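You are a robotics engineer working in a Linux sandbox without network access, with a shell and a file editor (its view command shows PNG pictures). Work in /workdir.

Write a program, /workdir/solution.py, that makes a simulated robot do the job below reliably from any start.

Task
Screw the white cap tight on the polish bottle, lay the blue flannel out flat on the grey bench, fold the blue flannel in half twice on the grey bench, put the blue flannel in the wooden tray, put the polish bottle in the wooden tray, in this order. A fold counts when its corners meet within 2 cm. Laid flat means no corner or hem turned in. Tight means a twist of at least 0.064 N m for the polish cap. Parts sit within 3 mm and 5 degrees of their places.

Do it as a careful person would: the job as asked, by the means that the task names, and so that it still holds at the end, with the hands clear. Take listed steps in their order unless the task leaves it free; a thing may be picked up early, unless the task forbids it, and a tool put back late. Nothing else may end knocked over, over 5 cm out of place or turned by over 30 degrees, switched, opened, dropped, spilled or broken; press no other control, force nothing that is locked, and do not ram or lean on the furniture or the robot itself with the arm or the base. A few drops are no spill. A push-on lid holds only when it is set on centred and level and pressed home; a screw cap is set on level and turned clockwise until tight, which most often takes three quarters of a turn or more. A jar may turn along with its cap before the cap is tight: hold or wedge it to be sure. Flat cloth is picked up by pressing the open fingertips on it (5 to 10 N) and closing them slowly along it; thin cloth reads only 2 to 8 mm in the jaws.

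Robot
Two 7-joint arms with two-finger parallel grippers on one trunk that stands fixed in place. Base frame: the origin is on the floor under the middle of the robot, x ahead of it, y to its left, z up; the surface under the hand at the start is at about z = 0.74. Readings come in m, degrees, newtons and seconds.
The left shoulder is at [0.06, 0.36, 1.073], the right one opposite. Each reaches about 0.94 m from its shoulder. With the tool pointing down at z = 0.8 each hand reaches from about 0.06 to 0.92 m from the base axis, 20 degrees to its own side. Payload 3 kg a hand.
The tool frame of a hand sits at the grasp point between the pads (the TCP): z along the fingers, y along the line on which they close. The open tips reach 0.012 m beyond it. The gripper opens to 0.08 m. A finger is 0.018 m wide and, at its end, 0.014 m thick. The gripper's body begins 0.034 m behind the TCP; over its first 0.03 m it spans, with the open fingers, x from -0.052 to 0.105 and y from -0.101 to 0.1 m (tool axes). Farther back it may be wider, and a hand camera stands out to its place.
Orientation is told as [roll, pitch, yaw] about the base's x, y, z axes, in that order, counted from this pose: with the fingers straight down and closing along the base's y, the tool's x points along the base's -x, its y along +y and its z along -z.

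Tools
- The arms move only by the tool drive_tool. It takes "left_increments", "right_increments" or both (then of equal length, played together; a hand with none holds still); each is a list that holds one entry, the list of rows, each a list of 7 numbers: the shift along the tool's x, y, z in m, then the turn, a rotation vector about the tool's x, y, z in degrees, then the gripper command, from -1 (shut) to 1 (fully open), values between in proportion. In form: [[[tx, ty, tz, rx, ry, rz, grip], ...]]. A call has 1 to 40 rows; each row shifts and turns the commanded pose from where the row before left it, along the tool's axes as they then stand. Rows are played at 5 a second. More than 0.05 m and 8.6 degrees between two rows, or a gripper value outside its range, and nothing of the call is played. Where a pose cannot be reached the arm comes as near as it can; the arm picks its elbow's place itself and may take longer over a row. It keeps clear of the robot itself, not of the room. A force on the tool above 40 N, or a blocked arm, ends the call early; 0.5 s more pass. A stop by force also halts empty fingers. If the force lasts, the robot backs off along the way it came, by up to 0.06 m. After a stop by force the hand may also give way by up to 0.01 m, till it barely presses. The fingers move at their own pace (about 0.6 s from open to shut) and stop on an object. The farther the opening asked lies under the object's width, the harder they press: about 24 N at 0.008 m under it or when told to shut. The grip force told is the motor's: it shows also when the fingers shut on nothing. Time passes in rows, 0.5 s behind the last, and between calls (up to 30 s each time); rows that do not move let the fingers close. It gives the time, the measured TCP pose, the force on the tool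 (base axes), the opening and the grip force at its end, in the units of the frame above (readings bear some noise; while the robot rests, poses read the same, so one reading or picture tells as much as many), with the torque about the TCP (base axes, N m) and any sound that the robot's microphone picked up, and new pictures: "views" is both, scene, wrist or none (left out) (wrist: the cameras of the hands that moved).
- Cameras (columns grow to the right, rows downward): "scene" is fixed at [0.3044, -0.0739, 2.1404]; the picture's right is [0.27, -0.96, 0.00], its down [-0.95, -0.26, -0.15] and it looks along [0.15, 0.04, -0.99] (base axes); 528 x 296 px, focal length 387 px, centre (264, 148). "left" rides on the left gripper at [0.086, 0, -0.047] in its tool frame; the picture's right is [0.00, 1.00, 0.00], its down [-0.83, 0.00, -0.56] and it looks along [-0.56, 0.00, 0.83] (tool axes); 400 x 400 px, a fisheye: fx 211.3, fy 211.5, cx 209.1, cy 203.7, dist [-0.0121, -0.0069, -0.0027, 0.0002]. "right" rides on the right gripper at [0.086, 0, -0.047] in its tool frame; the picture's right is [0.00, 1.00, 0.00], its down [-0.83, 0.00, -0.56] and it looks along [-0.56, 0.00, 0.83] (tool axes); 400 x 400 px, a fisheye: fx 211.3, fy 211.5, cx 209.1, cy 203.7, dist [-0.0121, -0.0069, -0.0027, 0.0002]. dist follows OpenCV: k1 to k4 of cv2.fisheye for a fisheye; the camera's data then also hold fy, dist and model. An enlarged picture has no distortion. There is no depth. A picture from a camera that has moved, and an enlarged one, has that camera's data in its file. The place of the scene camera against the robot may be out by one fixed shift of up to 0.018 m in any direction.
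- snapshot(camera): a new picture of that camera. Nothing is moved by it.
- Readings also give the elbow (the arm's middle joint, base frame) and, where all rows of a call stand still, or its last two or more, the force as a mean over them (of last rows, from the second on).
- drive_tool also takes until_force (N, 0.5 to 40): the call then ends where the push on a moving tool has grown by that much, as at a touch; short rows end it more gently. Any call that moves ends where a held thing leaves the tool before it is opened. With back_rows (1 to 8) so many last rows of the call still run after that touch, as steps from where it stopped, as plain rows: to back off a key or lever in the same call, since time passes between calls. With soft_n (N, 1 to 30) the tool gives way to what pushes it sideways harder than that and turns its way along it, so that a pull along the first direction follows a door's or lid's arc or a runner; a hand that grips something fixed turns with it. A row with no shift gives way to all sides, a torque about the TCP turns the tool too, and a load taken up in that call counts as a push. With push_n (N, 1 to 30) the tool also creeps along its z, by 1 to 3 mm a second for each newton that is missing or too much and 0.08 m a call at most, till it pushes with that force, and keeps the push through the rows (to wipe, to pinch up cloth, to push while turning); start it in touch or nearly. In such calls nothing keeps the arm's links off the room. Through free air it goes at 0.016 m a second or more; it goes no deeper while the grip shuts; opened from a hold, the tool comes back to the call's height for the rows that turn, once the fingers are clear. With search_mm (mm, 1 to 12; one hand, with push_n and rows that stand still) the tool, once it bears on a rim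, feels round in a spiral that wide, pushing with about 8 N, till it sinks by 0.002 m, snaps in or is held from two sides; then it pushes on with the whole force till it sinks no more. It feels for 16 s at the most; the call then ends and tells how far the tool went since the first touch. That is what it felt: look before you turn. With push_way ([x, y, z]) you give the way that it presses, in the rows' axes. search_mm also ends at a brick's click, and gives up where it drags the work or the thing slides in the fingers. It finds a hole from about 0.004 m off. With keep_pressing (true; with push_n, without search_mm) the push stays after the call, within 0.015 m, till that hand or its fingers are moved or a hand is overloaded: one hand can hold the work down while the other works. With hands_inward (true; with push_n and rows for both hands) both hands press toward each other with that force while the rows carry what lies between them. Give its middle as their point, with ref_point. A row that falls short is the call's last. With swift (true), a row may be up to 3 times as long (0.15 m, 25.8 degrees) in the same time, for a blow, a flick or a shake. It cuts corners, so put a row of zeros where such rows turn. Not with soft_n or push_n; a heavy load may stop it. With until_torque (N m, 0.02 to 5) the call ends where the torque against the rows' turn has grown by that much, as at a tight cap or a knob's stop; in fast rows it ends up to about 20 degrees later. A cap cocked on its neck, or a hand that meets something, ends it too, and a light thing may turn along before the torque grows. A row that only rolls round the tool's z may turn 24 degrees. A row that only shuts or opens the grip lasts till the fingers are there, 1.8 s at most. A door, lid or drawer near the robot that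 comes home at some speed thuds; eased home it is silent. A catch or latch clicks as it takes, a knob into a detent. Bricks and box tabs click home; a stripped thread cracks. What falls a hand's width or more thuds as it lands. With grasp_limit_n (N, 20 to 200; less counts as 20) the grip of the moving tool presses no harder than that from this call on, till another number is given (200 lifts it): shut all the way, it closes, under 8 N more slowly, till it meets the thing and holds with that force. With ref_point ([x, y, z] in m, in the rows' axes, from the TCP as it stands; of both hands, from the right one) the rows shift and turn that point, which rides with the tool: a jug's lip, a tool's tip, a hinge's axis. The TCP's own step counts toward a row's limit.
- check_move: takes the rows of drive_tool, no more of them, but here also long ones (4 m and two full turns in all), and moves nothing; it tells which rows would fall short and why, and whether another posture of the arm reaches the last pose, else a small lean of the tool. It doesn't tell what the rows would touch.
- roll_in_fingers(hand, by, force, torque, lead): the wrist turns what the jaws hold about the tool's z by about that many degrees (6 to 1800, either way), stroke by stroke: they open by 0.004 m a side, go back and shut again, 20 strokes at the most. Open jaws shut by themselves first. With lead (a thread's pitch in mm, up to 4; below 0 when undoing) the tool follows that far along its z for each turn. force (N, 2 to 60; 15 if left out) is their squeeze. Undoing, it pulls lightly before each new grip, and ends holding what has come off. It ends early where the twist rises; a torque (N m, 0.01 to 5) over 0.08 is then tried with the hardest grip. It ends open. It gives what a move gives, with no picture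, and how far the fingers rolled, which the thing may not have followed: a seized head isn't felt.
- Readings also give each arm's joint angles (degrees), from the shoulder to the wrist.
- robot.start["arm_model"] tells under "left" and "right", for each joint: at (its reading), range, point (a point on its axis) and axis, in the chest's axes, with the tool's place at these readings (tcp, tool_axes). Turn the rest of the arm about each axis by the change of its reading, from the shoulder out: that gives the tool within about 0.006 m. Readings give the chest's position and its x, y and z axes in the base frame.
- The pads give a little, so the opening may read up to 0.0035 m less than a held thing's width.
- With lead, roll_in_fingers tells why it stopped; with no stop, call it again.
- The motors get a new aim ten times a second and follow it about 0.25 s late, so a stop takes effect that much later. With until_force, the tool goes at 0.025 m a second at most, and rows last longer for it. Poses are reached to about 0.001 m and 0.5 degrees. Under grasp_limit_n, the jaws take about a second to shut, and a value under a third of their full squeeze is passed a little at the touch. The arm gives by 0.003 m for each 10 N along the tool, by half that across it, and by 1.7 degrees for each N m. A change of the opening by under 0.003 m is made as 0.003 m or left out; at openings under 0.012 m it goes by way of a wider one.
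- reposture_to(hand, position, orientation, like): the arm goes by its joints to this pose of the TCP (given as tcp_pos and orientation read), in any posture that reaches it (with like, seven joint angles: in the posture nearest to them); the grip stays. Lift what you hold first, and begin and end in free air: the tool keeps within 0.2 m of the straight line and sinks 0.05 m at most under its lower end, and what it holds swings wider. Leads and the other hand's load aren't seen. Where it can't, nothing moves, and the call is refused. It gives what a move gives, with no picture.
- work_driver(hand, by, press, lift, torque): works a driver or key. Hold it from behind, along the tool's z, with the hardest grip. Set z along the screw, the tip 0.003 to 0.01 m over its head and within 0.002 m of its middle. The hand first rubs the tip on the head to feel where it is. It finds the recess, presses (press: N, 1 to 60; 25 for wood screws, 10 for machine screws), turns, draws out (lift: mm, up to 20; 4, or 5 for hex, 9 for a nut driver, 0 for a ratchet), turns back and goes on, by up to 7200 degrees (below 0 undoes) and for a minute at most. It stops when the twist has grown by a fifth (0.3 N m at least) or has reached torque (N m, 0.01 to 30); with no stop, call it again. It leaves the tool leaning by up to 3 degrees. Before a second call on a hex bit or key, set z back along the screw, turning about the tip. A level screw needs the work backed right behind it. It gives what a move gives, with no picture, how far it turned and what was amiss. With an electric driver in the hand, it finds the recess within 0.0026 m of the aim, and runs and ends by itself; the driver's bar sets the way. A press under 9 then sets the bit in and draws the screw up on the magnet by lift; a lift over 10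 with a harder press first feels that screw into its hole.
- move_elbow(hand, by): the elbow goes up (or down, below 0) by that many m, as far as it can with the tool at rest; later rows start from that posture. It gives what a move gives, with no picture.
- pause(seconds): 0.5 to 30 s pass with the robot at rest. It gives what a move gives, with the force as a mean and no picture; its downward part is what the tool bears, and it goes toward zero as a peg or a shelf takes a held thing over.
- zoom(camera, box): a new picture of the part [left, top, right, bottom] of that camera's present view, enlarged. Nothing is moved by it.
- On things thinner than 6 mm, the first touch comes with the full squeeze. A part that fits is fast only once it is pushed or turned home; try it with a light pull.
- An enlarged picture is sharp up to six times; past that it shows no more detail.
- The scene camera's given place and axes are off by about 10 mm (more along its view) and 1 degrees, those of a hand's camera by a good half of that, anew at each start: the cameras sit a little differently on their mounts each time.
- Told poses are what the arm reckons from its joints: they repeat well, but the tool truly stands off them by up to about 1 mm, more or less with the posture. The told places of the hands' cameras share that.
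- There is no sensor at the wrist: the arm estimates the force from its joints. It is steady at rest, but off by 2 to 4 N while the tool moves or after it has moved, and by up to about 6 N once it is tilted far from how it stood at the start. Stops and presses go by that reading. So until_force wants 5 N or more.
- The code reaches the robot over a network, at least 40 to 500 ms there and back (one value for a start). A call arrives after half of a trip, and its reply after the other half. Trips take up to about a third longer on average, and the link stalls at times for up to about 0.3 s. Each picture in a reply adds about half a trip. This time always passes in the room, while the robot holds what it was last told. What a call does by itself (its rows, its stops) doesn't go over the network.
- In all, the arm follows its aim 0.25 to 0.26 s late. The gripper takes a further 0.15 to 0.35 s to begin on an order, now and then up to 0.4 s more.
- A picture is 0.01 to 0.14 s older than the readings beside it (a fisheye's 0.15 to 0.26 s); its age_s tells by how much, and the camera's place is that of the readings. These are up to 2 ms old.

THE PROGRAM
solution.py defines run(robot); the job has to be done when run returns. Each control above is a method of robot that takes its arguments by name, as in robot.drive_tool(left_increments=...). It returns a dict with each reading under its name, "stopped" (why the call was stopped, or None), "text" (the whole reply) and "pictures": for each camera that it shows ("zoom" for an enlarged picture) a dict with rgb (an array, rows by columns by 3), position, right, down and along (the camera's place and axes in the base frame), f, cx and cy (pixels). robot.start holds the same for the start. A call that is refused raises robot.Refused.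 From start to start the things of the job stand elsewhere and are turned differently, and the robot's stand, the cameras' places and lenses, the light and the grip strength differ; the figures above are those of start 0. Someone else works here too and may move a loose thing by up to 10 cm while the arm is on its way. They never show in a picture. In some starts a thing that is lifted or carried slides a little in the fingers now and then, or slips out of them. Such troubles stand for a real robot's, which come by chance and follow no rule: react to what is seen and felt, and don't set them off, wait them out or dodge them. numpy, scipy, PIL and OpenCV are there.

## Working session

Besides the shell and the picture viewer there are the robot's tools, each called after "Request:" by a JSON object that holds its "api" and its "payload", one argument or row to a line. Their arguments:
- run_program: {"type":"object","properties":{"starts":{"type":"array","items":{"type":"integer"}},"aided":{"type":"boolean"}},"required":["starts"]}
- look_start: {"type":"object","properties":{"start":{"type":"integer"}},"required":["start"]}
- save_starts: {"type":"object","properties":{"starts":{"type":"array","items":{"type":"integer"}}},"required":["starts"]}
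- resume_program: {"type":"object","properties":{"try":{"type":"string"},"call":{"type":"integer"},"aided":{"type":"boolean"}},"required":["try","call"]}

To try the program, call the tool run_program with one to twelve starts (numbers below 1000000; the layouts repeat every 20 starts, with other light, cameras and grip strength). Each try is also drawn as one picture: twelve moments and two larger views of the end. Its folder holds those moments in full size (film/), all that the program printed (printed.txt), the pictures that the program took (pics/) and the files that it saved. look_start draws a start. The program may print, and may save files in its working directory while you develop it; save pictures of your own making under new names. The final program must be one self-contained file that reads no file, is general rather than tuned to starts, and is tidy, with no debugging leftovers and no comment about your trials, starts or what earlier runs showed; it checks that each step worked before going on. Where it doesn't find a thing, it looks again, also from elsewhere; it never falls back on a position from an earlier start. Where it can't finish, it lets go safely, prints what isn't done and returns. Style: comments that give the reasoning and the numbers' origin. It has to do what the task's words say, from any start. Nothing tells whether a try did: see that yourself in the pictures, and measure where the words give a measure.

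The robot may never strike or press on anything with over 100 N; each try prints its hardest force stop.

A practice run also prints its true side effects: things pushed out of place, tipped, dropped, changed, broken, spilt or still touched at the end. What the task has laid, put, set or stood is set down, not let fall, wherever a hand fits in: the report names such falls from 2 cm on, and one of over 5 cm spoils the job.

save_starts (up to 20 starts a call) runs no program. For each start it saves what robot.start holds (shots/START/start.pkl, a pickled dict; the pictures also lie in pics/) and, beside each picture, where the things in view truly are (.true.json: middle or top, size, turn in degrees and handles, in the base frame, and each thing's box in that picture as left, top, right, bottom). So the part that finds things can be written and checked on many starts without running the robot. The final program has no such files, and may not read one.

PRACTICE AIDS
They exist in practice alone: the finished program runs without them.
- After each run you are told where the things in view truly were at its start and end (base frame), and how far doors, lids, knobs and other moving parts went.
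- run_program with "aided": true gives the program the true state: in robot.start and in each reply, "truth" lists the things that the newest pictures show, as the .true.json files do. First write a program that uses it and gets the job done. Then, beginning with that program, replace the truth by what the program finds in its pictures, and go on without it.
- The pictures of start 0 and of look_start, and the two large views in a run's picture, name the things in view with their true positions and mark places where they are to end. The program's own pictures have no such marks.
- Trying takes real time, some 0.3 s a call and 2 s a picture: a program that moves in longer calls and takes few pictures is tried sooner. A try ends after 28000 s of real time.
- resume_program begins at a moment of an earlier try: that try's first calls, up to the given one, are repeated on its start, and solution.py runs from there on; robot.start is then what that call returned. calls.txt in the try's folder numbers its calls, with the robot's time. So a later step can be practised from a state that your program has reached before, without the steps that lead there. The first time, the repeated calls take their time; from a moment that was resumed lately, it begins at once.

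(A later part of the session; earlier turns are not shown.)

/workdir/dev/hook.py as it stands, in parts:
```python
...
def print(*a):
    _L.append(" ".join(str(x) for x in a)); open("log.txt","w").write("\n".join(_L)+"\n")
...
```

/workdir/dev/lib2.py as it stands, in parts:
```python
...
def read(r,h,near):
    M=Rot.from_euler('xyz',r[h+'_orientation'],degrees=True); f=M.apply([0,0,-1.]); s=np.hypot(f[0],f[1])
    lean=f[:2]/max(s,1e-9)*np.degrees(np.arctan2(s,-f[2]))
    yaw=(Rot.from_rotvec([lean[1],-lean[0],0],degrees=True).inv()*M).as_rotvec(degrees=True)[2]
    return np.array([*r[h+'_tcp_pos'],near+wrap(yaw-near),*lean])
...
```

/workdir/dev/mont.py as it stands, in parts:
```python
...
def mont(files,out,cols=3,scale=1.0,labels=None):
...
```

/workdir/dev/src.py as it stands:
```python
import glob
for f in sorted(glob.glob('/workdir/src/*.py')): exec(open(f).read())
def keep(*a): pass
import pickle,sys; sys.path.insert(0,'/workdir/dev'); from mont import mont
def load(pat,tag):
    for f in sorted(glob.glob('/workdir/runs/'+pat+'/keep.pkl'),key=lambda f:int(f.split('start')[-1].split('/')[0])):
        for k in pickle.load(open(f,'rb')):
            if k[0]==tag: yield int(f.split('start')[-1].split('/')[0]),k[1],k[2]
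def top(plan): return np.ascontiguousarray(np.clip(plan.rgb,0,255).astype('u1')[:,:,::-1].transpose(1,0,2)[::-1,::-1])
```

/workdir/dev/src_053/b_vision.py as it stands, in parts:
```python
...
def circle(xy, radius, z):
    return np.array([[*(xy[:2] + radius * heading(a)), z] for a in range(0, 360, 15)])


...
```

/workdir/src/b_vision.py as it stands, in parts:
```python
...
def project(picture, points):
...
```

```bash
cd /workdir; ls runs/087_start1028 | head -30; python3 - <<'E'
exec(open('/workdir/dev/src.py').read())
K=pickle.load(open('/workdir/runs/087_start1028/keep.pkl','rb'))
ims=[];L=[]
for k in K[:14]:
    print(k[0],[ _ for _ in k[1][2:]])
    p=k[1][0]; im=np.ascontiguousarray(p['rgb'][:,:,::-1]).copy()
    if k[1][3] is not None:
        px=project(p,[[*k[1][3],0.757]])[0]; cv2.circle(im,tuple(px.astype(int).tolist()),14,(0,0,255),1)
    px=project(p,[[0.437,0.051,0.757]])[0]; cv2.circle(im,tuple(px.astype(int).tolist()),14,(0,255,0),1)
    ims.append(im); L.append(k[0])
mont(ims[:12],'/workdir/dev/m.png',4,1,L[:12])
print(K[0][2].keys())
E
```

```text
c001_left.jpg
c001_right.jpg
c002_left.jpg
c002_right.jpg
c003_left.jpg
c003_right.jpg
c004_left.jpg
c004_right.jpg
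c005_left.jpg
c005_right.jpg
c006_left.jpg
c006_right.jpg
c008_left.jpg
c010_right.jpg
c011_right.jpg
c012_right.jpg
c014_left.jpg
c015_left.jpg
c016_left.jpg
c017_left.jpg
c019_right.jpg
c021_left.jpg
c022_left.jpg
c023_left.jpg
c024_left.jpg
c026_right.jpg
c028_left.jpg
c029_left.jpg
c030_left.jpg
c031_left.jpg
search [array([0.40282249, 0.23444682]), None]
search [array([0.383     , 0.26561656]), None]
search [array([0.383     , 0.06561656]), None]
search [array([0.623     , 0.26561656]), array([0.47954715, 0.39153162])]
down [array([0.47954715, 0.39153162]), None, 'cap_in']
search [array([0.47954715, 0.39153162]), None]
search [array([0.383     , 0.46561656]), None]
search [array([0.383     , 0.26561656]), None]
search [array([0.623     , 0.26561656]), array([0.47433078, 0.39066266])]
down [array([0.47433078, 0.39066266]), None, 'cap_in']
search [array([0.47433078, 0.39066266]), None]
search [array([0.383     , 0.46561656]), None]
search [array([0.383     , 0.26561656]), None]
search [array([0.623     , 0.26561656]), array([0.4729248 , 0.39510498])]
dict_keys(['polish bottle', 'polish cap', 'blue flannel', 'grey bench', 'care tray', 'black power plug', 'white power plug', 'orange patch plug', 'white power lead', 'black power lead', 'orange patch lead', 'wooden tray', 'blue patch plug', 'tailpiece', 'saddle bridge', 'pickup ring', 'silver pickup', 'black pickup', 'blue patch lead'])
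```

View /workdir/dev/m.png

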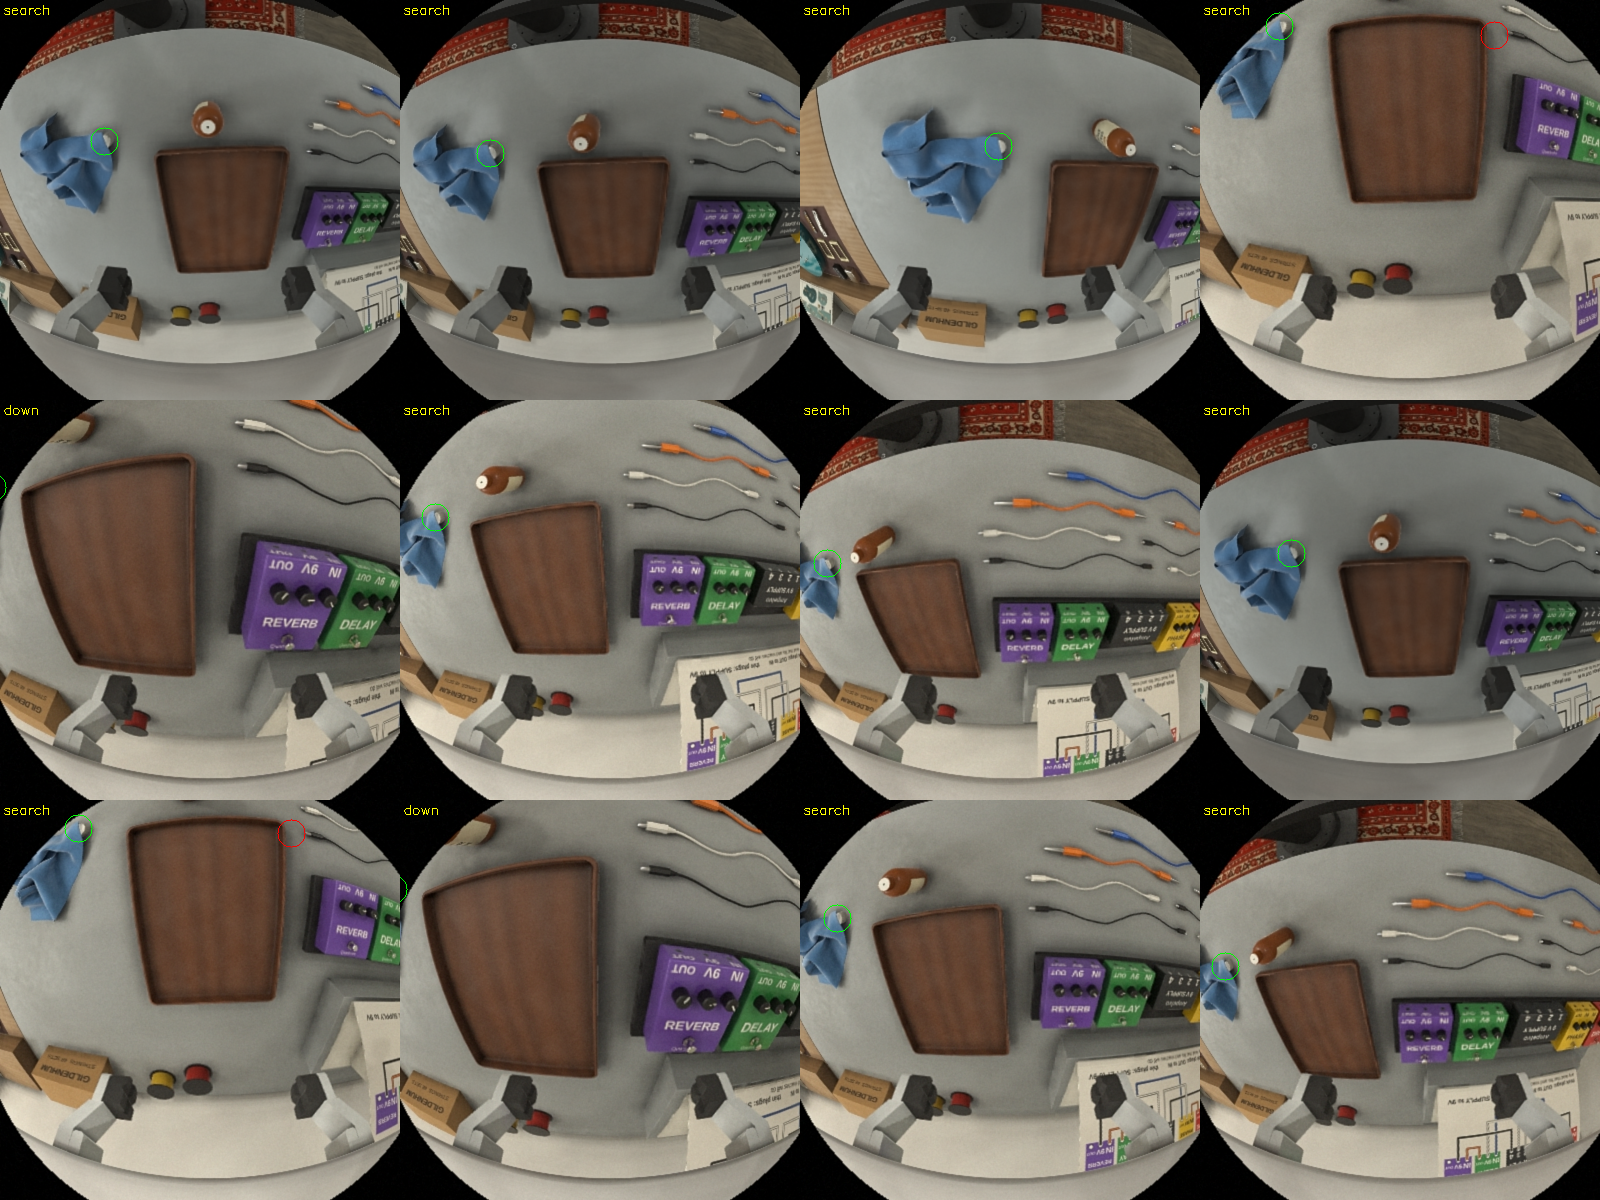

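```bash
cd /workdir; python3 - <<'E'
import pickle
K=pickle.load(open('/workdir/runs/087_start1026/keep.pkl','rb'))
last=None
for i,k in enumerate(K):
    t=k[2].get('wooden tray'); 
    s=(t['centre'],t['yaw']) if t else None
    if s!=last: print(i,k[0],s)
    last=s
E
sed -n 88,265p runs/087_start1026/log.txt | grep -v check | cut -c1-215 | sed -n 1,150p | cut -c1-190 | grep -v -E "park|survey|enlarged"; python3 dev/lk.py '087_start1026' 5 320
```

```text
0 down ([0.506, -0.062, 0.752], -84.0)
30 near ([0.512, -0.088, 0.752], -81.0)
44 look ([0.513, -0.088, 0.752], -81.0)
S look [[0.353, -0.383, 0.741], [0.434, -0.452, 0.741], [0.58, -0.476, 0.741], [0.445, -0.323, 0.742]] 0.27 0.811 sides [0.106, 0.148, 0.204, 0.11]
# sheet [0.191, 0.168, 0.022] [0.009, 0.045, 0.013, 0.017] [175.0, 131.0, 177.0, 174.0] [[0.438, -0.3], [0.301, -0.478], [0.596, -0.459], [0.523, -0.295]]
77 take:833 t189+3.9(4) r[0.469, -0.305, 0.949][0, 0, -13] w34.1 F[0, 2, 1] q[16, -12, -9, 152, -3, 40, 22]  
78 take:835 t191+1.6(3) r[0.469, -0.304, 0.86][0, 0, -12] w34.1 F[2, 1, 2] q[17, 2, -9, 154, 1, 23, 20]  
take right 90 [0.471, -0.274] [-0.079, -0.997] 1.8453092507959694
S  [[0.353, -0.383, 0.741], [0.434, -0.452, 0.741], [0.58, -0.476, 0.741], [0.445, -0.323, 0.742]] 0.27 0.811 sides [0.106, 0.148, 0.204, 0.11]
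79 pinch:814 t192+1.2(1) r[0.469, -0.303, 0.82][0, 0, -4] w34.1 F[1, 1, 3] q[15, 10, -7, 153, 4, 17, 9]  
80 press:799 t193+1.1(2) r[0.468, -0.302, 0.763][0, 0, -4] w34.1 F[0, 0, 1] q[15, 21, -5, 151, 10, 8, 5]  
81 press:800 t195+1.9(8) r[0.469, -0.302, 0.755][0, 0, -5] w34.1 F[1, 1, 2] q[14, 23, -4, 150, 11, 7, 5] stopped in row 6 (right hand): the force on the tool changed by as much as was asked;
82 stroke:807 t198+2.7(11) r[0.468, -0.319, 0.754][0, 0, -5] w1.9 F[3, 3, 6] q[11, 22, -3, 151, 11, 6, 2]  
83 pinch:817 t198+0.8(5) r[0.467, -0.319, 0.777][0, 0, -5] w1.9 F[0, 0, 2] q[13, 18, -5, 152, 10, 10, 3]  
84 bring_near:928 t200+1.5(7) r[0.4, -0.283, 0.79][0, 0, -5] w1.9 F[0, 1, 0] q[20, 10, -5, 164, 9, 6, 11]  
85 unpinch:851 t202+2.2(10) r[0.399, -0.303, 0.756][0, 0, -5] w1.9 F[0, -2, 1] q[11, 18, 1, 162, 11, -1, 6]  
86 unpinch:852 t203+1.2(5) r[0.399, -0.303, 0.756][0, 0, -5] w1.9 F[1, 0, 2] q[11, 18, 1, 162, 11, -1, 6] stopped in row 2 (right hand): the force on the tool changed by as much as was asked
87 stroke:807 t206+2.7(13) r[0.402, -0.26, 0.755][0, 0, -5] w34.1 F[1, 1, 5] q[20, 19, 0, 160, 13, 1, 11]  
88 unpinch:854 t207+0.8(4) r[0.401, -0.259, 0.794][0, 0, -5] w34.4 F[1, 1, 0] q[26, 10, -7, 162, 10, 8, 14]  
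S look [[0.353, -0.383, 0.741], [0.431, -0.455, 0.742], [0.597, -0.35, 0.741], [0.381, -0.288, 0.742]] 0.34 0.806 sides [0.106, 0.196, 0.225, 0.099]
# sheet [0.219, 0.187, 0.026] [0.026, 0.029, 0.011, 0.028] [143.0, 135.0, 107.0, 136.0] [[0.331, -0.36], [0.37, -0.501], [0.603, -0.352], [0.408, -0.199]]
92 take:833 t216+6.4(7) r[0.566, -0.352, 0.949][0, 0, 177] w34.4 F[-1, 0, 1] q[43, 4, -42, 135, 4, 42, -179]  
93 take:835 t218+1.7(4) r[0.565, -0.351, 0.86][0, 0, 177] w34.4 F[3, -2, 2] q[41, 18, -38, 136, 21, 32, -191]  
take right 0 [0.599, -0.347] [-0.999, 0.047] 0.3747764491266533
S  [[0.353, -0.383, 0.741], [0.431, -0.455, 0.742], [0.597, -0.35, 0.741], [0.381, -0.288, 0.742]] 0.34 0.806 sides [0.106, 0.196, 0.225, 0.099]
94 pinch:814 t219+1.1(1) r[0.571, -0.346, 0.82][0, 0, 177] w34.4 F[2, 1, 2] q[37, 24, -32, 134, 28, 28, -195]  
95 press:799 t220+1.0(2) r[0.57, -0.345, 0.762][0, 0, 177] w34.4 F[0, 1, 2] q[26, 32, -20, 132, 30, 21, -197]  
96 press:800 t222+2.1(7) r[0.571, -0.345, 0.754][0, 0, 177] w34.4 F[1, 3, 1] q[20, 32, -14, 132, 24, 19, -193] stopped in row 7 (right hand): the force on the tool changed by as much as was 
97 stroke:807 t225+2.7(11) r[0.554, -0.344, 0.754][0, 0, 177] w2.2 F[1, 0, 6] q[19, 30, -13, 135, 24, 17, -193]  
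98 pinch:817 t226+0.8(6) r[0.553, -0.344, 0.776][0, 0, 177] w2.2 F[2, 1, 1] q[20, 26, -15, 136, 22, 19, -191]  
99 take_pair:948 t228+1.7(12) r[0.554, -0.344, 0.801][-26, -14, 174] w1.9 F[1, 0, 1] q[-1, 26, -4, 126, 39, 49, -207]  
102 take:833 t233+5.6(21) l[0.408, -0.256, 0.95][0, 0, -158] w33.8 F[-2, -1, 1] q[42, 38, 24, 85, -17, 61, -88]  
103 take:835 t235+1.6(8) l[0.408, -0.256, 0.86][0, 0, -158] w33.8 F[-1, -2, -1] q[42, 44, 22, 88, -20, 51, -86]  
take left -90 [0.418, -0.226] [-0.196, -0.981] 2.9917166654752636
S  [[0.353, -0.383, 0.741], [0.431, -0.455, 0.742], [0.58, -0.346, 0.791], [0.381, -0.288, 0.742]] 0.31 0.806 sides [0.106, 0.191, 0.213, 0.099]
104 pinch:814 t236+1.8(7) l[0.411, -0.254, 0.82][0, 0, 168] w33.8 F[0, -3, 1] q[38, 50, 27, 86, -27, 50, -117]  
105 press:799 t238+1.0(4) l[0.413, -0.254, 0.763][0, 0, 169] w33.8 F[0, -3, -1] q[40, 57, 25, 84, -29, 46, -115]  
106 press:800 t239+1.9(8) l[0.413, -0.254, 0.754][0, 0, 169] w33.8 F[0, -2, 1] q[40, 58, 25, 83, -30, 46, -116] stopped in row 6 (left hand): the force on the tool changed by as much as was 
107 stroke:807 t242+2.7(12) l[0.41, -0.271, 0.754][0, 0, 169] w2.5 F[1, 0, 9] q[42, 60, 24, 79, -30, 47, -115]  
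108 pinch:817 t243+0.8(4) l[0.409, -0.271, 0.774][0, 0, 169] w2.5 F[1, -1, 0] q[41, 57, 25, 81, -29, 48, -116]  
109 hang_and_lay:982 t247+3.9(24) l[0.248, -0.222, 1.132][8, 8, 135] w2.2 F[-2, -39, -3] q[7, 8, 67, 108, -5, 58, -150] r[0.25, -0.434, 1.128][-8, -8, 135] w2.2 F[5, 37, 1] q[-21, -66, -7, 1
110 hang_and_lay:983 t248+1.2(4) r[0.249, -0.433, 1.128][-8, -8, 135] w2.2 F[0, 14, 1] q[-20, -66, -8, 159, 4, 92, -158] stopped in row 3 (left hand): the force on the tool passed its limit 
apart 0.20279999999999998 {'left': 0.0019, 'right': 0.0022}
111 hang_and_lay:1001 t253+5.4(31) l[0.623, -0.247, 0.779][1, 17, 135] w1.9 F[-3, -16, 0] q[30, 74, 30, 55, -39, 43, -163] r[0.624, -0.451, 0.78][0, 0, 136] w2.2 F[1, 14, 1] q[-16, 33, 6, 12
112 unpinch:851 t256+2.1(9) l[0.614, -0.256, 0.763][0, 17, 135] w1.9 F[2, -4, 11] q[32, 76, 29, 53, -40, 42, -161]  
113 unpinch:852 t257+1.3(7) l[0.614, -0.258, 0.764][0, 17, 135] w1.9 F[0, -4, 2] q[33, 76, 29, 52, -40, 42, -162] stopped in row 3 (left hand): the force on the tool changed by as much as wa
114 stroke:807 t260+2.7(14) l[0.648, -0.23, 0.757][0, 17, 135] w34.1 F[-3, -5, 7] q[30, 78, 30, 50, -39, 42, -166]  
115 unpinch:854 t260+1.0(5) l[0.647, -0.229, 0.794][0, 17, 135] w33.8 F[-2, -4, -1] q[28, 73, 30, 54, -39, 44, -165]  
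116 unpinch:851 t262+2.0(9) r[0.609, -0.442, 0.755][0, 0, 135] w2.2 F[0, 1, 2] q[-15, 35, 5, 123, -9, 22, -138]  
117 unpinch:852 t264+1.3(6) r[0.609, -0.443, 0.755][0, 0, 135] w2.2 F[-1, 1, 3] q[-15, 35, 5, 123, -9, 22, -138] stopped in row 3 (right hand): the force on the tool changed by as much as wa
118 stroke:807 t266+2.6(12) r[0.64, -0.473, 0.754][0, 0, 135] w34.1 F[0, 1, 3] q[-17, 38, 6, 116, -8, 26, -141]  
119 unpinch:854 t267+1.0(3) r[0.64, -0.472, 0.793][0, 0, 135] w34.1 F[2, 2, 2] q[-18, 33, 7, 117, -8, 30, -141]  
S look [[0.292, -0.292, 0.743], [0.271, -0.413, 0.741], [0.657, -0.491, 0.745], [0.59, -0.201, 0.742]] 0.73 0.764 sides [0.123, 0.394, 0.298, 0.312]
# sheet [0.376, 0.234, 0.026] [0.003, 0.007, 0.024, 0.018] [183.0, 123.0, 104.0, 176.0] [[0.314, -0.235], [0.273, -0.41], [0.683, -0.5], [0.655, -0.205]]
123 drag:1015 t282+4.3(5) r[0.325, -0.21, 0.88][0, 3, 29] w0.0 F[0, 0, 1] q[-16, -26, 56, 169, 39, 36, -26]  
124 press:799 t284+2.1(2) r[0.326, -0.209, 0.769][0, 0, 30] w0.0 F[0, 0, 2] q[-68, -35, 120, 160, 90, 30, -62]  
125 press:800 t287+2.6(8) r[0.326, -0.209, 0.755][0, 0, 30] w0.0 F[1, 0, 4] q[-70, -38, 124, 159, 93, 31, -64] stopped in row 10 (right hand): the force on the tool changed by as much as was
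126 drag:1017 t290+2.7(12) r[0.329, -0.252, 0.755][0, 0, 30] w0.0 F[1, 2, 3] q[-74, -39, 122, 161, 96, 33, -72]  
127 drag:1018 t291+1.3(4) r[0.329, -0.251, 0.86][1, 8, 30] w0.0 F[1, 1, 1] q[-42, -39, 79, 166, 57, 49, -46]  
S look [[0.296, -0.31, 0.743], [0.276, -0.421, 0.741], [0.659, -0.491, 0.745], [0.59, -0.201, 0.742]] 0.72 0.764 sides [0.113, 0.389, 0.298, 0.314]
# sheet [0.375, 0.233, 0.021] [0.005, 0.007, 0.02, 0.025] [176.0, 119.0, 92.0, 177.0] [[0.31, -0.252], [0.271, -0.425], [0.677, -0.501], [0.654, -0.207]]
131 take:833 t301+6.7(8) r[0.605, -0.215, 0.95][0, 0, -152] w34.1 F[1, 1, 0] q[-40, 20, 57, 122, -23, 49, -178]  
132 unwind:215 t303+2.1(3) r[0.605, -0.215, 0.951][0, 0, -152] w34.1 F[0, 1, 2] q[3, 12, 12, 123, -4, 46, -191]  
133 take:835 t304+1.8(3) r[0.606, -0.215, 0.86][0, 0, -152] w34.1 F[0, 0, 1] q[3, 22, 11, 124, -7, 34, -188]  
take right 0 [0.618, -0.181] [-0.358, -0.934] 0.39824040275738987
S  [[0.296, -0.31, 0.743], [0.276, -0.421, 0.741], [0.659, -0.491, 0.745], [0.59, -0.201, 0.742]] 0.72 0.764 sides [0.113, 0.389, 0.298, 0.314]
134 pinch:814 t306+1.1(2) r[0.607, -0.209, 0.82][0, 0, -151] w34.1 F[2, 0, 1] q[5, 27, 10, 123, -10, 31, -186]  
135 press:799 t307+1.1(2) r[0.608, -0.208, 0.762][0, 0, -151] w34.1 F[-2, 0, 3] q[5, 35, 9, 121, -12, 25, -185]  
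136 press:800 t309+1.9(8) r[0.608, -0.208, 0.755][0, 0, -151] w34.1 F[-2, 0, 3] q[7, 36, 8, 120, -11, 24, -186] stopped in row 7 (right hand): the force on the tool changed by as much as was
137 stroke:807 t311+2.7(13) r[0.603, -0.223, 0.755][0, 0, -151] w3.1 F[0, 4, 8] q[6, 35, 7, 122, -12, 23, -186]  
138 pinch:817 t312+0.9(5) r[0.602, -0.224, 0.776][0, 0, -151] w2.2 F[3, 0, 1] q[5, 32, 8, 124, -11, 25, -187]  
139 take_pair:948 t314+1.8(10) r[0.602, -0.224, 0.801][-26, -15, -173] w2.2 F[0, 0, 1] q[-15, 36, 24, 114, 17, 48, -190]  
142 take:833 t319+5.2(21) l[0.328, -0.251, 0.95][0, 0, -146] w33.8 F[-1, -2, 1] q[25, 39, 50, 96, -34, 61, -60]  
143 take:835 t321+1.6(8) l[0.328, -0.25, 0.861][0, 0, -146] w33.8 F[-1, -3, -2] q[28, 46, 44, 98, -39, 52, -57]  
take left -90 [0.309, -0.225] [0.562, -0.827] 0.8769420032667005
S  [[0.297, -0.31, 0.743], [0.276, -0.421, 0.741], [0.665, -0.481, 0.742], [0.604, -0.195, 0.771]] 0.68 0.809 sides [0.113, 0.394, 0.294, 0.329]
144 pinch:814 t322+1.7(7) l[0.326, -0.249, 0.819][0, 0, -146] w33.8 F[0, -2, -1] q[31, 50, 42, 97, -42, 50, -55]  
145 press:799 t324+1.1(5) l[0.324, -0.25, 0.762][0, 0, -146] w33.8 F[-2, -3, 1] q[33, 56, 38, 95, -46, 46, -53]  
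146 press:800 t326+2.1(10) l[0.325, -0.25, 0.755][0, 0, -146] w33.8 F[-1, -2, 3] q[33, 57, 38, 95, -46, 45, -53] stopped in row 7 (left hand): the force on the tool changed by as much as was
147 stroke:807 t328+2.6(14) l[0.334, -0.264, 0.755][0, 0, -146] w2.8 F[-1, 0, 7] q[34, 59, 38, 90, -46, 47, -55]  
148 pinch:817 t330+1.4(8) l[0.334, -0.263, 0.776][0, 0, -146] w2.2 F[-2, -3, 1] q[33, 56, 39, 92, -44, 48, -55]  
149 hang_and_lay:982 t335+5.1(30) l[0.25, -0.192, 1.13][7, 7, 136] w2.2 F[0, -1, 0] q[-16, 30, 98, 112, -31, 65, -133] r[0.25, -0.462, 1.13][-1, -10, 95] w2.2 F[1, 1, 0] q[-47, -63, 8, 157, 
150 hang_and_lay:983 t339+4.5(19) r[0.25, -0.53, 1.129][-1, -10, 95] w2.2 F[1, 6, 1] q[-50, -52, 2, 152, 8, 87, -144] stopped in row 19 (right hand): the force on the tool changed by as much
apart 0.33119999999999994 {'left': 0.0022, 'right': 0.0022}
151 hang_and_lay:1001 t344+4.9(28) l[0.558, -0.249, 0.777][0, 3, 135] w2.2 F[0, -7, -1] q[29, 76, 43, 54, -47, 62, -158] r[0.561, -0.58, 0.778][0, 0, 95] w2.2 F[1, 3, 1] q[-41, 32, 16, 125, 
152 unpinch:851 t346+1.8(8) l[0.546, -0.262, 0.756][0, 3, 135] w2.2 F[-1, -2, 2] q[32, 78, 42, 51, -48, 61, -158]  
153 unpinch:852 t347+1.4(6) l[0.546, -0.263, 0.755][0, 3, 135] w2.2 F[-1, -3, 4] q[32, 79, 42, 50, -47, 62, -158] stopped in row 4 (left hand): the force on the tool changed by as much as wa
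154 stroke:807 t350+2.7(12) l[0.576, -0.233, 0.755][1, 3, 135] w34.4 F[-3, -6, 5] q[28, 78, 42, 52, -47, 60, -161]  
155 unpinch:854 t352+1.6(6) l[0.576, -0.232, 0.793][0, 3, 135] w33.8 F[0, -3, 0] q[27, 73, 42, 56, -46, 62, -160]  
156 unpinch:851 t354+2.0(8) r[0.547, -0.566, 0.757][0, 0, 95] w2.2 F[0, -1, 2] q[-40, 33, 14, 128, -22, 21, -102]  
157 unpinch:852 t355+1.4(6) r[0.547, -0.566, 0.755][0, 0, 95] w2.2 F[1, -1, 3] q[-40, 33, 14, 128, -22, 21, -102] stopped in row 4 (right hand): the force on the tool changed by as much as w
158 stroke:807 t358+2.7(10) r[0.577, -0.597, 0.754][0, 0, 95] w34.1 F[-1, 0, 4] q[-41, 37, 15, 120, -21, 26, -105]  
159 unpinch:854 t359+1.0(3) r[0.577, -0.596, 0.794][0, 0, 95] w34.1 F[0, 1, 3] q[-43, 32, 17, 122, -19, 29, -106]  
S look [[0.513, -0.27, 0.743], [0.395, -0.192, 0.741], [0.283, -0.565, 0.745], [0.589, -0.642, 0.741]] 0.84 0.761 sides [0.141, 0.389, 0.316, 0.38]
# sheet [0.264, 0.39, 0.005] [0.012, 0.004, 0.005, 0.006] [150.0, 99.0, 105.0, 118.0] [[0.404, -0.184], [0.285, -0.564], [0.59, -0.648], [0.603, -0.252]]
163 drag:1015 t373+3.7(4) r[0.403, -0.216, 0.881][0, 0, 22] w0.0 F[3, 0, 3] q[-47, -25, 79, 158, 45, 35, -32]  
164 press:799 t375+1.4(2) r[0.404, -0.217, 0.768][0, 0, 23] w0.0 F[0, 0, 0] q[-96, -29, 134, 151, 71, 22, -51]  
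165 press:800 t377+2.4(6) r[0.404, -0.217, 0.754][0, 0, 23] w0.0 F[0, 0, 5] q[-98, -32, 136, 150, 76, 22, -55] stopped in row 9 (right hand): the force on the tool changed by as much as was 
166 drag:1017 t380+2.7(9) r[0.407, -0.258, 0.754][0, 0, 23] w0.0 F[0, 1, 4] q[-102, -32, 135, 151, 79, 23, -63]  
167 drag:1018 t381+1.4(4) r[0.408, -0.258, 0.858][0, 0, 23] w0.0 F[0, 0, 2] q[-60, -23, 87, 160, 48, 32, -40]  
S look [[0.512, -0.271, 0.745], [0.391, -0.204, 0.741], [0.283, -0.565, 0.745], [0.589, -0.642, 0.741]] 0.83 0.761 sides [0.138, 0.377, 0.316, 0.379]
# sheet [0.265, 0.386, 0.005] [0.013, 0.005, 0.006, 0.003] [126.0, 93.0, 108.0, 108.0] [[0.395, -0.196], [0.278, -0.565], [0.586, -0.65], [0.599, -0.254]]
171 take:833 t391+6.9(7) r[0.58, -0.267, 0.95][0, 0, -157] w34.1 F[3, 0, 1] q[-35, 9, 45, 130, -9, 44, -186]  
172 take:835 t393+1.7(4) r[0.58, -0.267, 0.86][0, 0, -158] w34.1 F[0, 0, 3] q[-29, 21, 38, 131, -24, 34, -175]  
take right 0 [0.6, -0.246] [-0.871, -0.492] 1.4233055977825457
S  [[0.512, -0.271, 0.745], [0.391, -0.204, 0.741], [0.283, -0.565, 0.745], [0.589, -0.642, 0.741]] 0.83 0.761 sides [0.138, 0.377, 0.316, 0.379]
173 pinch:814 t394+1.0(1) r[0.574, -0.26, 0.82][0, 0, -157] w34.1 F[2, 0, 3] q[-25, 27, 34, 131, -29, 30, -171]  
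174 press:799 t395+1.1(2) r[0.575, -0.26, 0.762][0, 0, -157] w34.1 F[-1, 0, 2] q[-20, 35, 26, 128, -37, 24, -166]  
175 press:800 t396+1.8(6) r[0.575, -0.26, 0.755][0, 0, -157] w34.1 F[0, 1, 3] q[-19, 36, 25, 128, -38, 24, -165] stopped in row 6 (right hand): the force on the tool changed by as much as wa
176 stroke:807 t399+2.7(10) r[0.562, -0.268, 0.755][0, 0, -157] w1.9 F[2, 3, 8] q[-20, 34, 25, 130, -39, 22, -165]  
177 pinch:817 t400+0.8(3) r[0.561, -0.269, 0.776][0, 0, -157] w1.9 F[3, 0, 1] q[-22, 31, 28, 132, -36, 24, -167]  
178 take_pair:948 t402+2.0(8) r[0.561, -0.268, 0.801][-27, -14, -177] w1.9 F[1, 1, 2] q[-46, 41, 48, 126, -6, 40, -177]  
180 take_pair:948 t403+1.4(5) r[0.578, -0.305, 0.8][-26, -15, 179] w1.9 F[0, 1, 1] q[-47, 42, 46, 122, -6, 44, -176]  
183 take:833 t410+6.3(24) l[0.412, -0.231, 0.949][0, 0, -143] w33.8 F[0, -3, 1] q[-84, -41, 133, 91, 33, 62, -102]  
184 unwind:215 t414+4.8(19) l[0.412, -0.23, 0.95][0, 0, -143] w33.8 F[0, -3, 0] q[56, 31, 3, 92, -2, 56, -83]  
185 take:835 t416+1.7(9) l[0.411, -0.232, 0.86][0, 0, -143] w33.8 F[-1, -3, -1] q[56, 39, 4, 94, -3, 47, -82]  
take left -90 [0.403, -0.192] [0.382, -0.924] 0.614949008393968
S  [[0.538, -0.338, 0.789], [0.403, -0.191, 0.741], [0.285, -0.566, 0.745], [0.594, -0.631, 0.741]] 0.8 0.802 sides [0.205, 0.393, 0.316, 0.302]
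186 pinch:814 t417+1.1(4) l[0.413, -0.218, 0.82][0, 0, -158] w33.8 F[-2, -2, 0] q[54, 42, 5, 96, -5, 42, -96]  
187 press:799 t418+1.1(5) l[0.417, -0.222, 0.777][0, 0, -157] w34.1 F[-1, -1, 27] q[54, 47, 5, 94, -6, 40, -95]  
188 press:800 t420+1.3(5) l[0.417, -0.221, 0.777][0, 0, -157] w33.8 F[-2, -1, 3] q[54, 47, 5, 94, -6, 40, -95] stopped in row 3 (left hand): the force on the tool changed by as much as was a
189 stroke:807 t422+2.6(12) l[0.424, -0.236, 0.777][0, 0, -157] w0.0 F[-4, 1, 9] q[54, 50, 5, 89, -6, 42, -95]  
190 pinch:817 t424+1.6(6) l[0.423, -0.236, 0.8][0, 0, -158] w0.0 F[-1, -2, 0] q[54, 47, 6, 90, -6, 43, -95]  
192 take:833 t428+3.6(15) l[0.414, -0.218, 0.86][0, 0, -67] w34.1 F[0, -4, 0] q[67, 38, -9, 97, 8, 46, -13]  
193 take:835 t429+1.5(7) l[0.414, -0.219, 0.86][0, 0, -68] w34.1 F[-1, -4, -1] q[66, 38, -9, 97, 8, 46, -14]  
take left 0 [0.382, -0.245] [0.6, -0.8] 1.5058303263646098
S  [[0.538, -0.338, 0.789], [0.413, -0.224, 0.741], [0.285, -0.566, 0.745], [0.594, -0.631, 0.741]] 0.78 0.802 sides [0.176, 0.365, 0.316, 0.302]
194 pinch:814 t431+2.0(8) l[0.4, -0.268, 0.821][0, 0, -53] w34.1 F[0, -4, 0] q[71, 48, -12, 86, 12, 48, 2]  
195 press:799 t433+1.9(7) l[0.399, -0.268, 0.761][0, 0, -53] w34.1 F[1, -2, -1] q[70, 54, -10, 83, 12, 44, 2]  
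196 press:800 t435+1.9(8) l[0.4, -0.268, 0.754][0, 0, -53] w34.1 F[-1, -1, 1] q[70, 55, -10, 82, 12, 43, 2] stopped in row 6 (left hand): the force on the tool changed by as much as was aske
197 stroke:807 t437+2.6(11) l[0.409, -0.283, 0.754][0, 0, -53] w0.0 F[-3, -1, 6] q[69, 58, -10, 76, 12, 46, 2]  
198 pinch:817 t439+1.6(7) l[0.411, -0.282, 0.775][0, 0, -53] w0.0 F[-1, -3, -1] q[69, 56, -10, 77, 11, 48, 2]  
200 take:833 t443+3.9(16) l[0.398, -0.268, 0.86][0, 0, -143] w34.1 F[0, -2, -1] q[57, 43, 6, 86, -6, 50, -78]  
201 take:835 t444+1.5(7) l[0.399, -0.268, 0.861][0, 0, -143] w34.1 F[0, -2, -1] q[57, 43, 6, 86, -6, 51, -78]  
take left -90 [0.392, -0.239] [0.823, -0.568] 3.0
S  [[0.54, -0.339, 0.787], [0.418, -0.223, 0.741], [0.284, -0.559, 0.744], [0.592, -0.632, 0.741]] 0.77 0.802 sides [0.175, 0.362, 0.317, 0.301]
202 pinch:814 t446+1.4(6) l[0.417, -0.256, 0.82][0, 0, -124] w34.1 F[-1, -3, 0] q[58, 47, 3, 86, -2, 47, -63]  
203 press:799 t447+1.0(4) l[0.416, -0.256, 0.762][0, 0, -125] w34.1 F[0, -3, 1] q[59, 53, 2, 84, -2, 43, -64]  
204 press:800 t449+2.5(10) l[0.416, -0.257, 0.754][0, 0, -125] w34.1 F[0, -2, 0] q[59, 55, 2, 83, -2, 42, -64] stopped in row 8 (left hand): the force on the tool changed by as much as was a
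205 stroke:807 t452+2.7(12) l[0.429, -0.267, 0.754][0, 0, -125] w2.2 F[-3, -1, 8] q[58, 57, 2, 78, -2, 45, -64]  
206 pinch:817 t453+0.8(4) l[0.429, -0.266, 0.775][0, 0, -125] w2.2 F[-2, -3, 1] q[58, 54, 2, 80, -2, 46, -64]  
207 hang_and_lay:982 t459+5.8(29) l[0.25, -0.212, 1.131][7, 7, 135] w2.2 F[0, -12, -1] q[-9, 16, 85, 110, -15, 60, -144] r[0.25, -0.438, 1.129][-6, -8, 129] w1.9 F[2, 10, 1] q[-67, -71, 22, 
208 hang_and_lay:983 t460+1.4(6) r[0.25, -0.444, 1.129][-7, -9, 129] w1.9 F[1, 9, 3] q[-67, -70, 21, 156, 25, 102, -186] stopped in row 4 (right hand): the force on the tool changed by as mu
apart 0.22560000000000002 {'left': 0.0022, 'right': 0.0019}
209 hang_and_lay:1001 t466+5.9(28) l[0.623, -0.249, 0.78][0, 17, 135] w2.2 F[-1, -13, 1] q[28, 76, 36, 54, -46, 44, -160] r[0.625, -0.479, 0.783][0, 0, 129] w1.9 F[0, 13, 3] q[-49, 41, 36, 1
```

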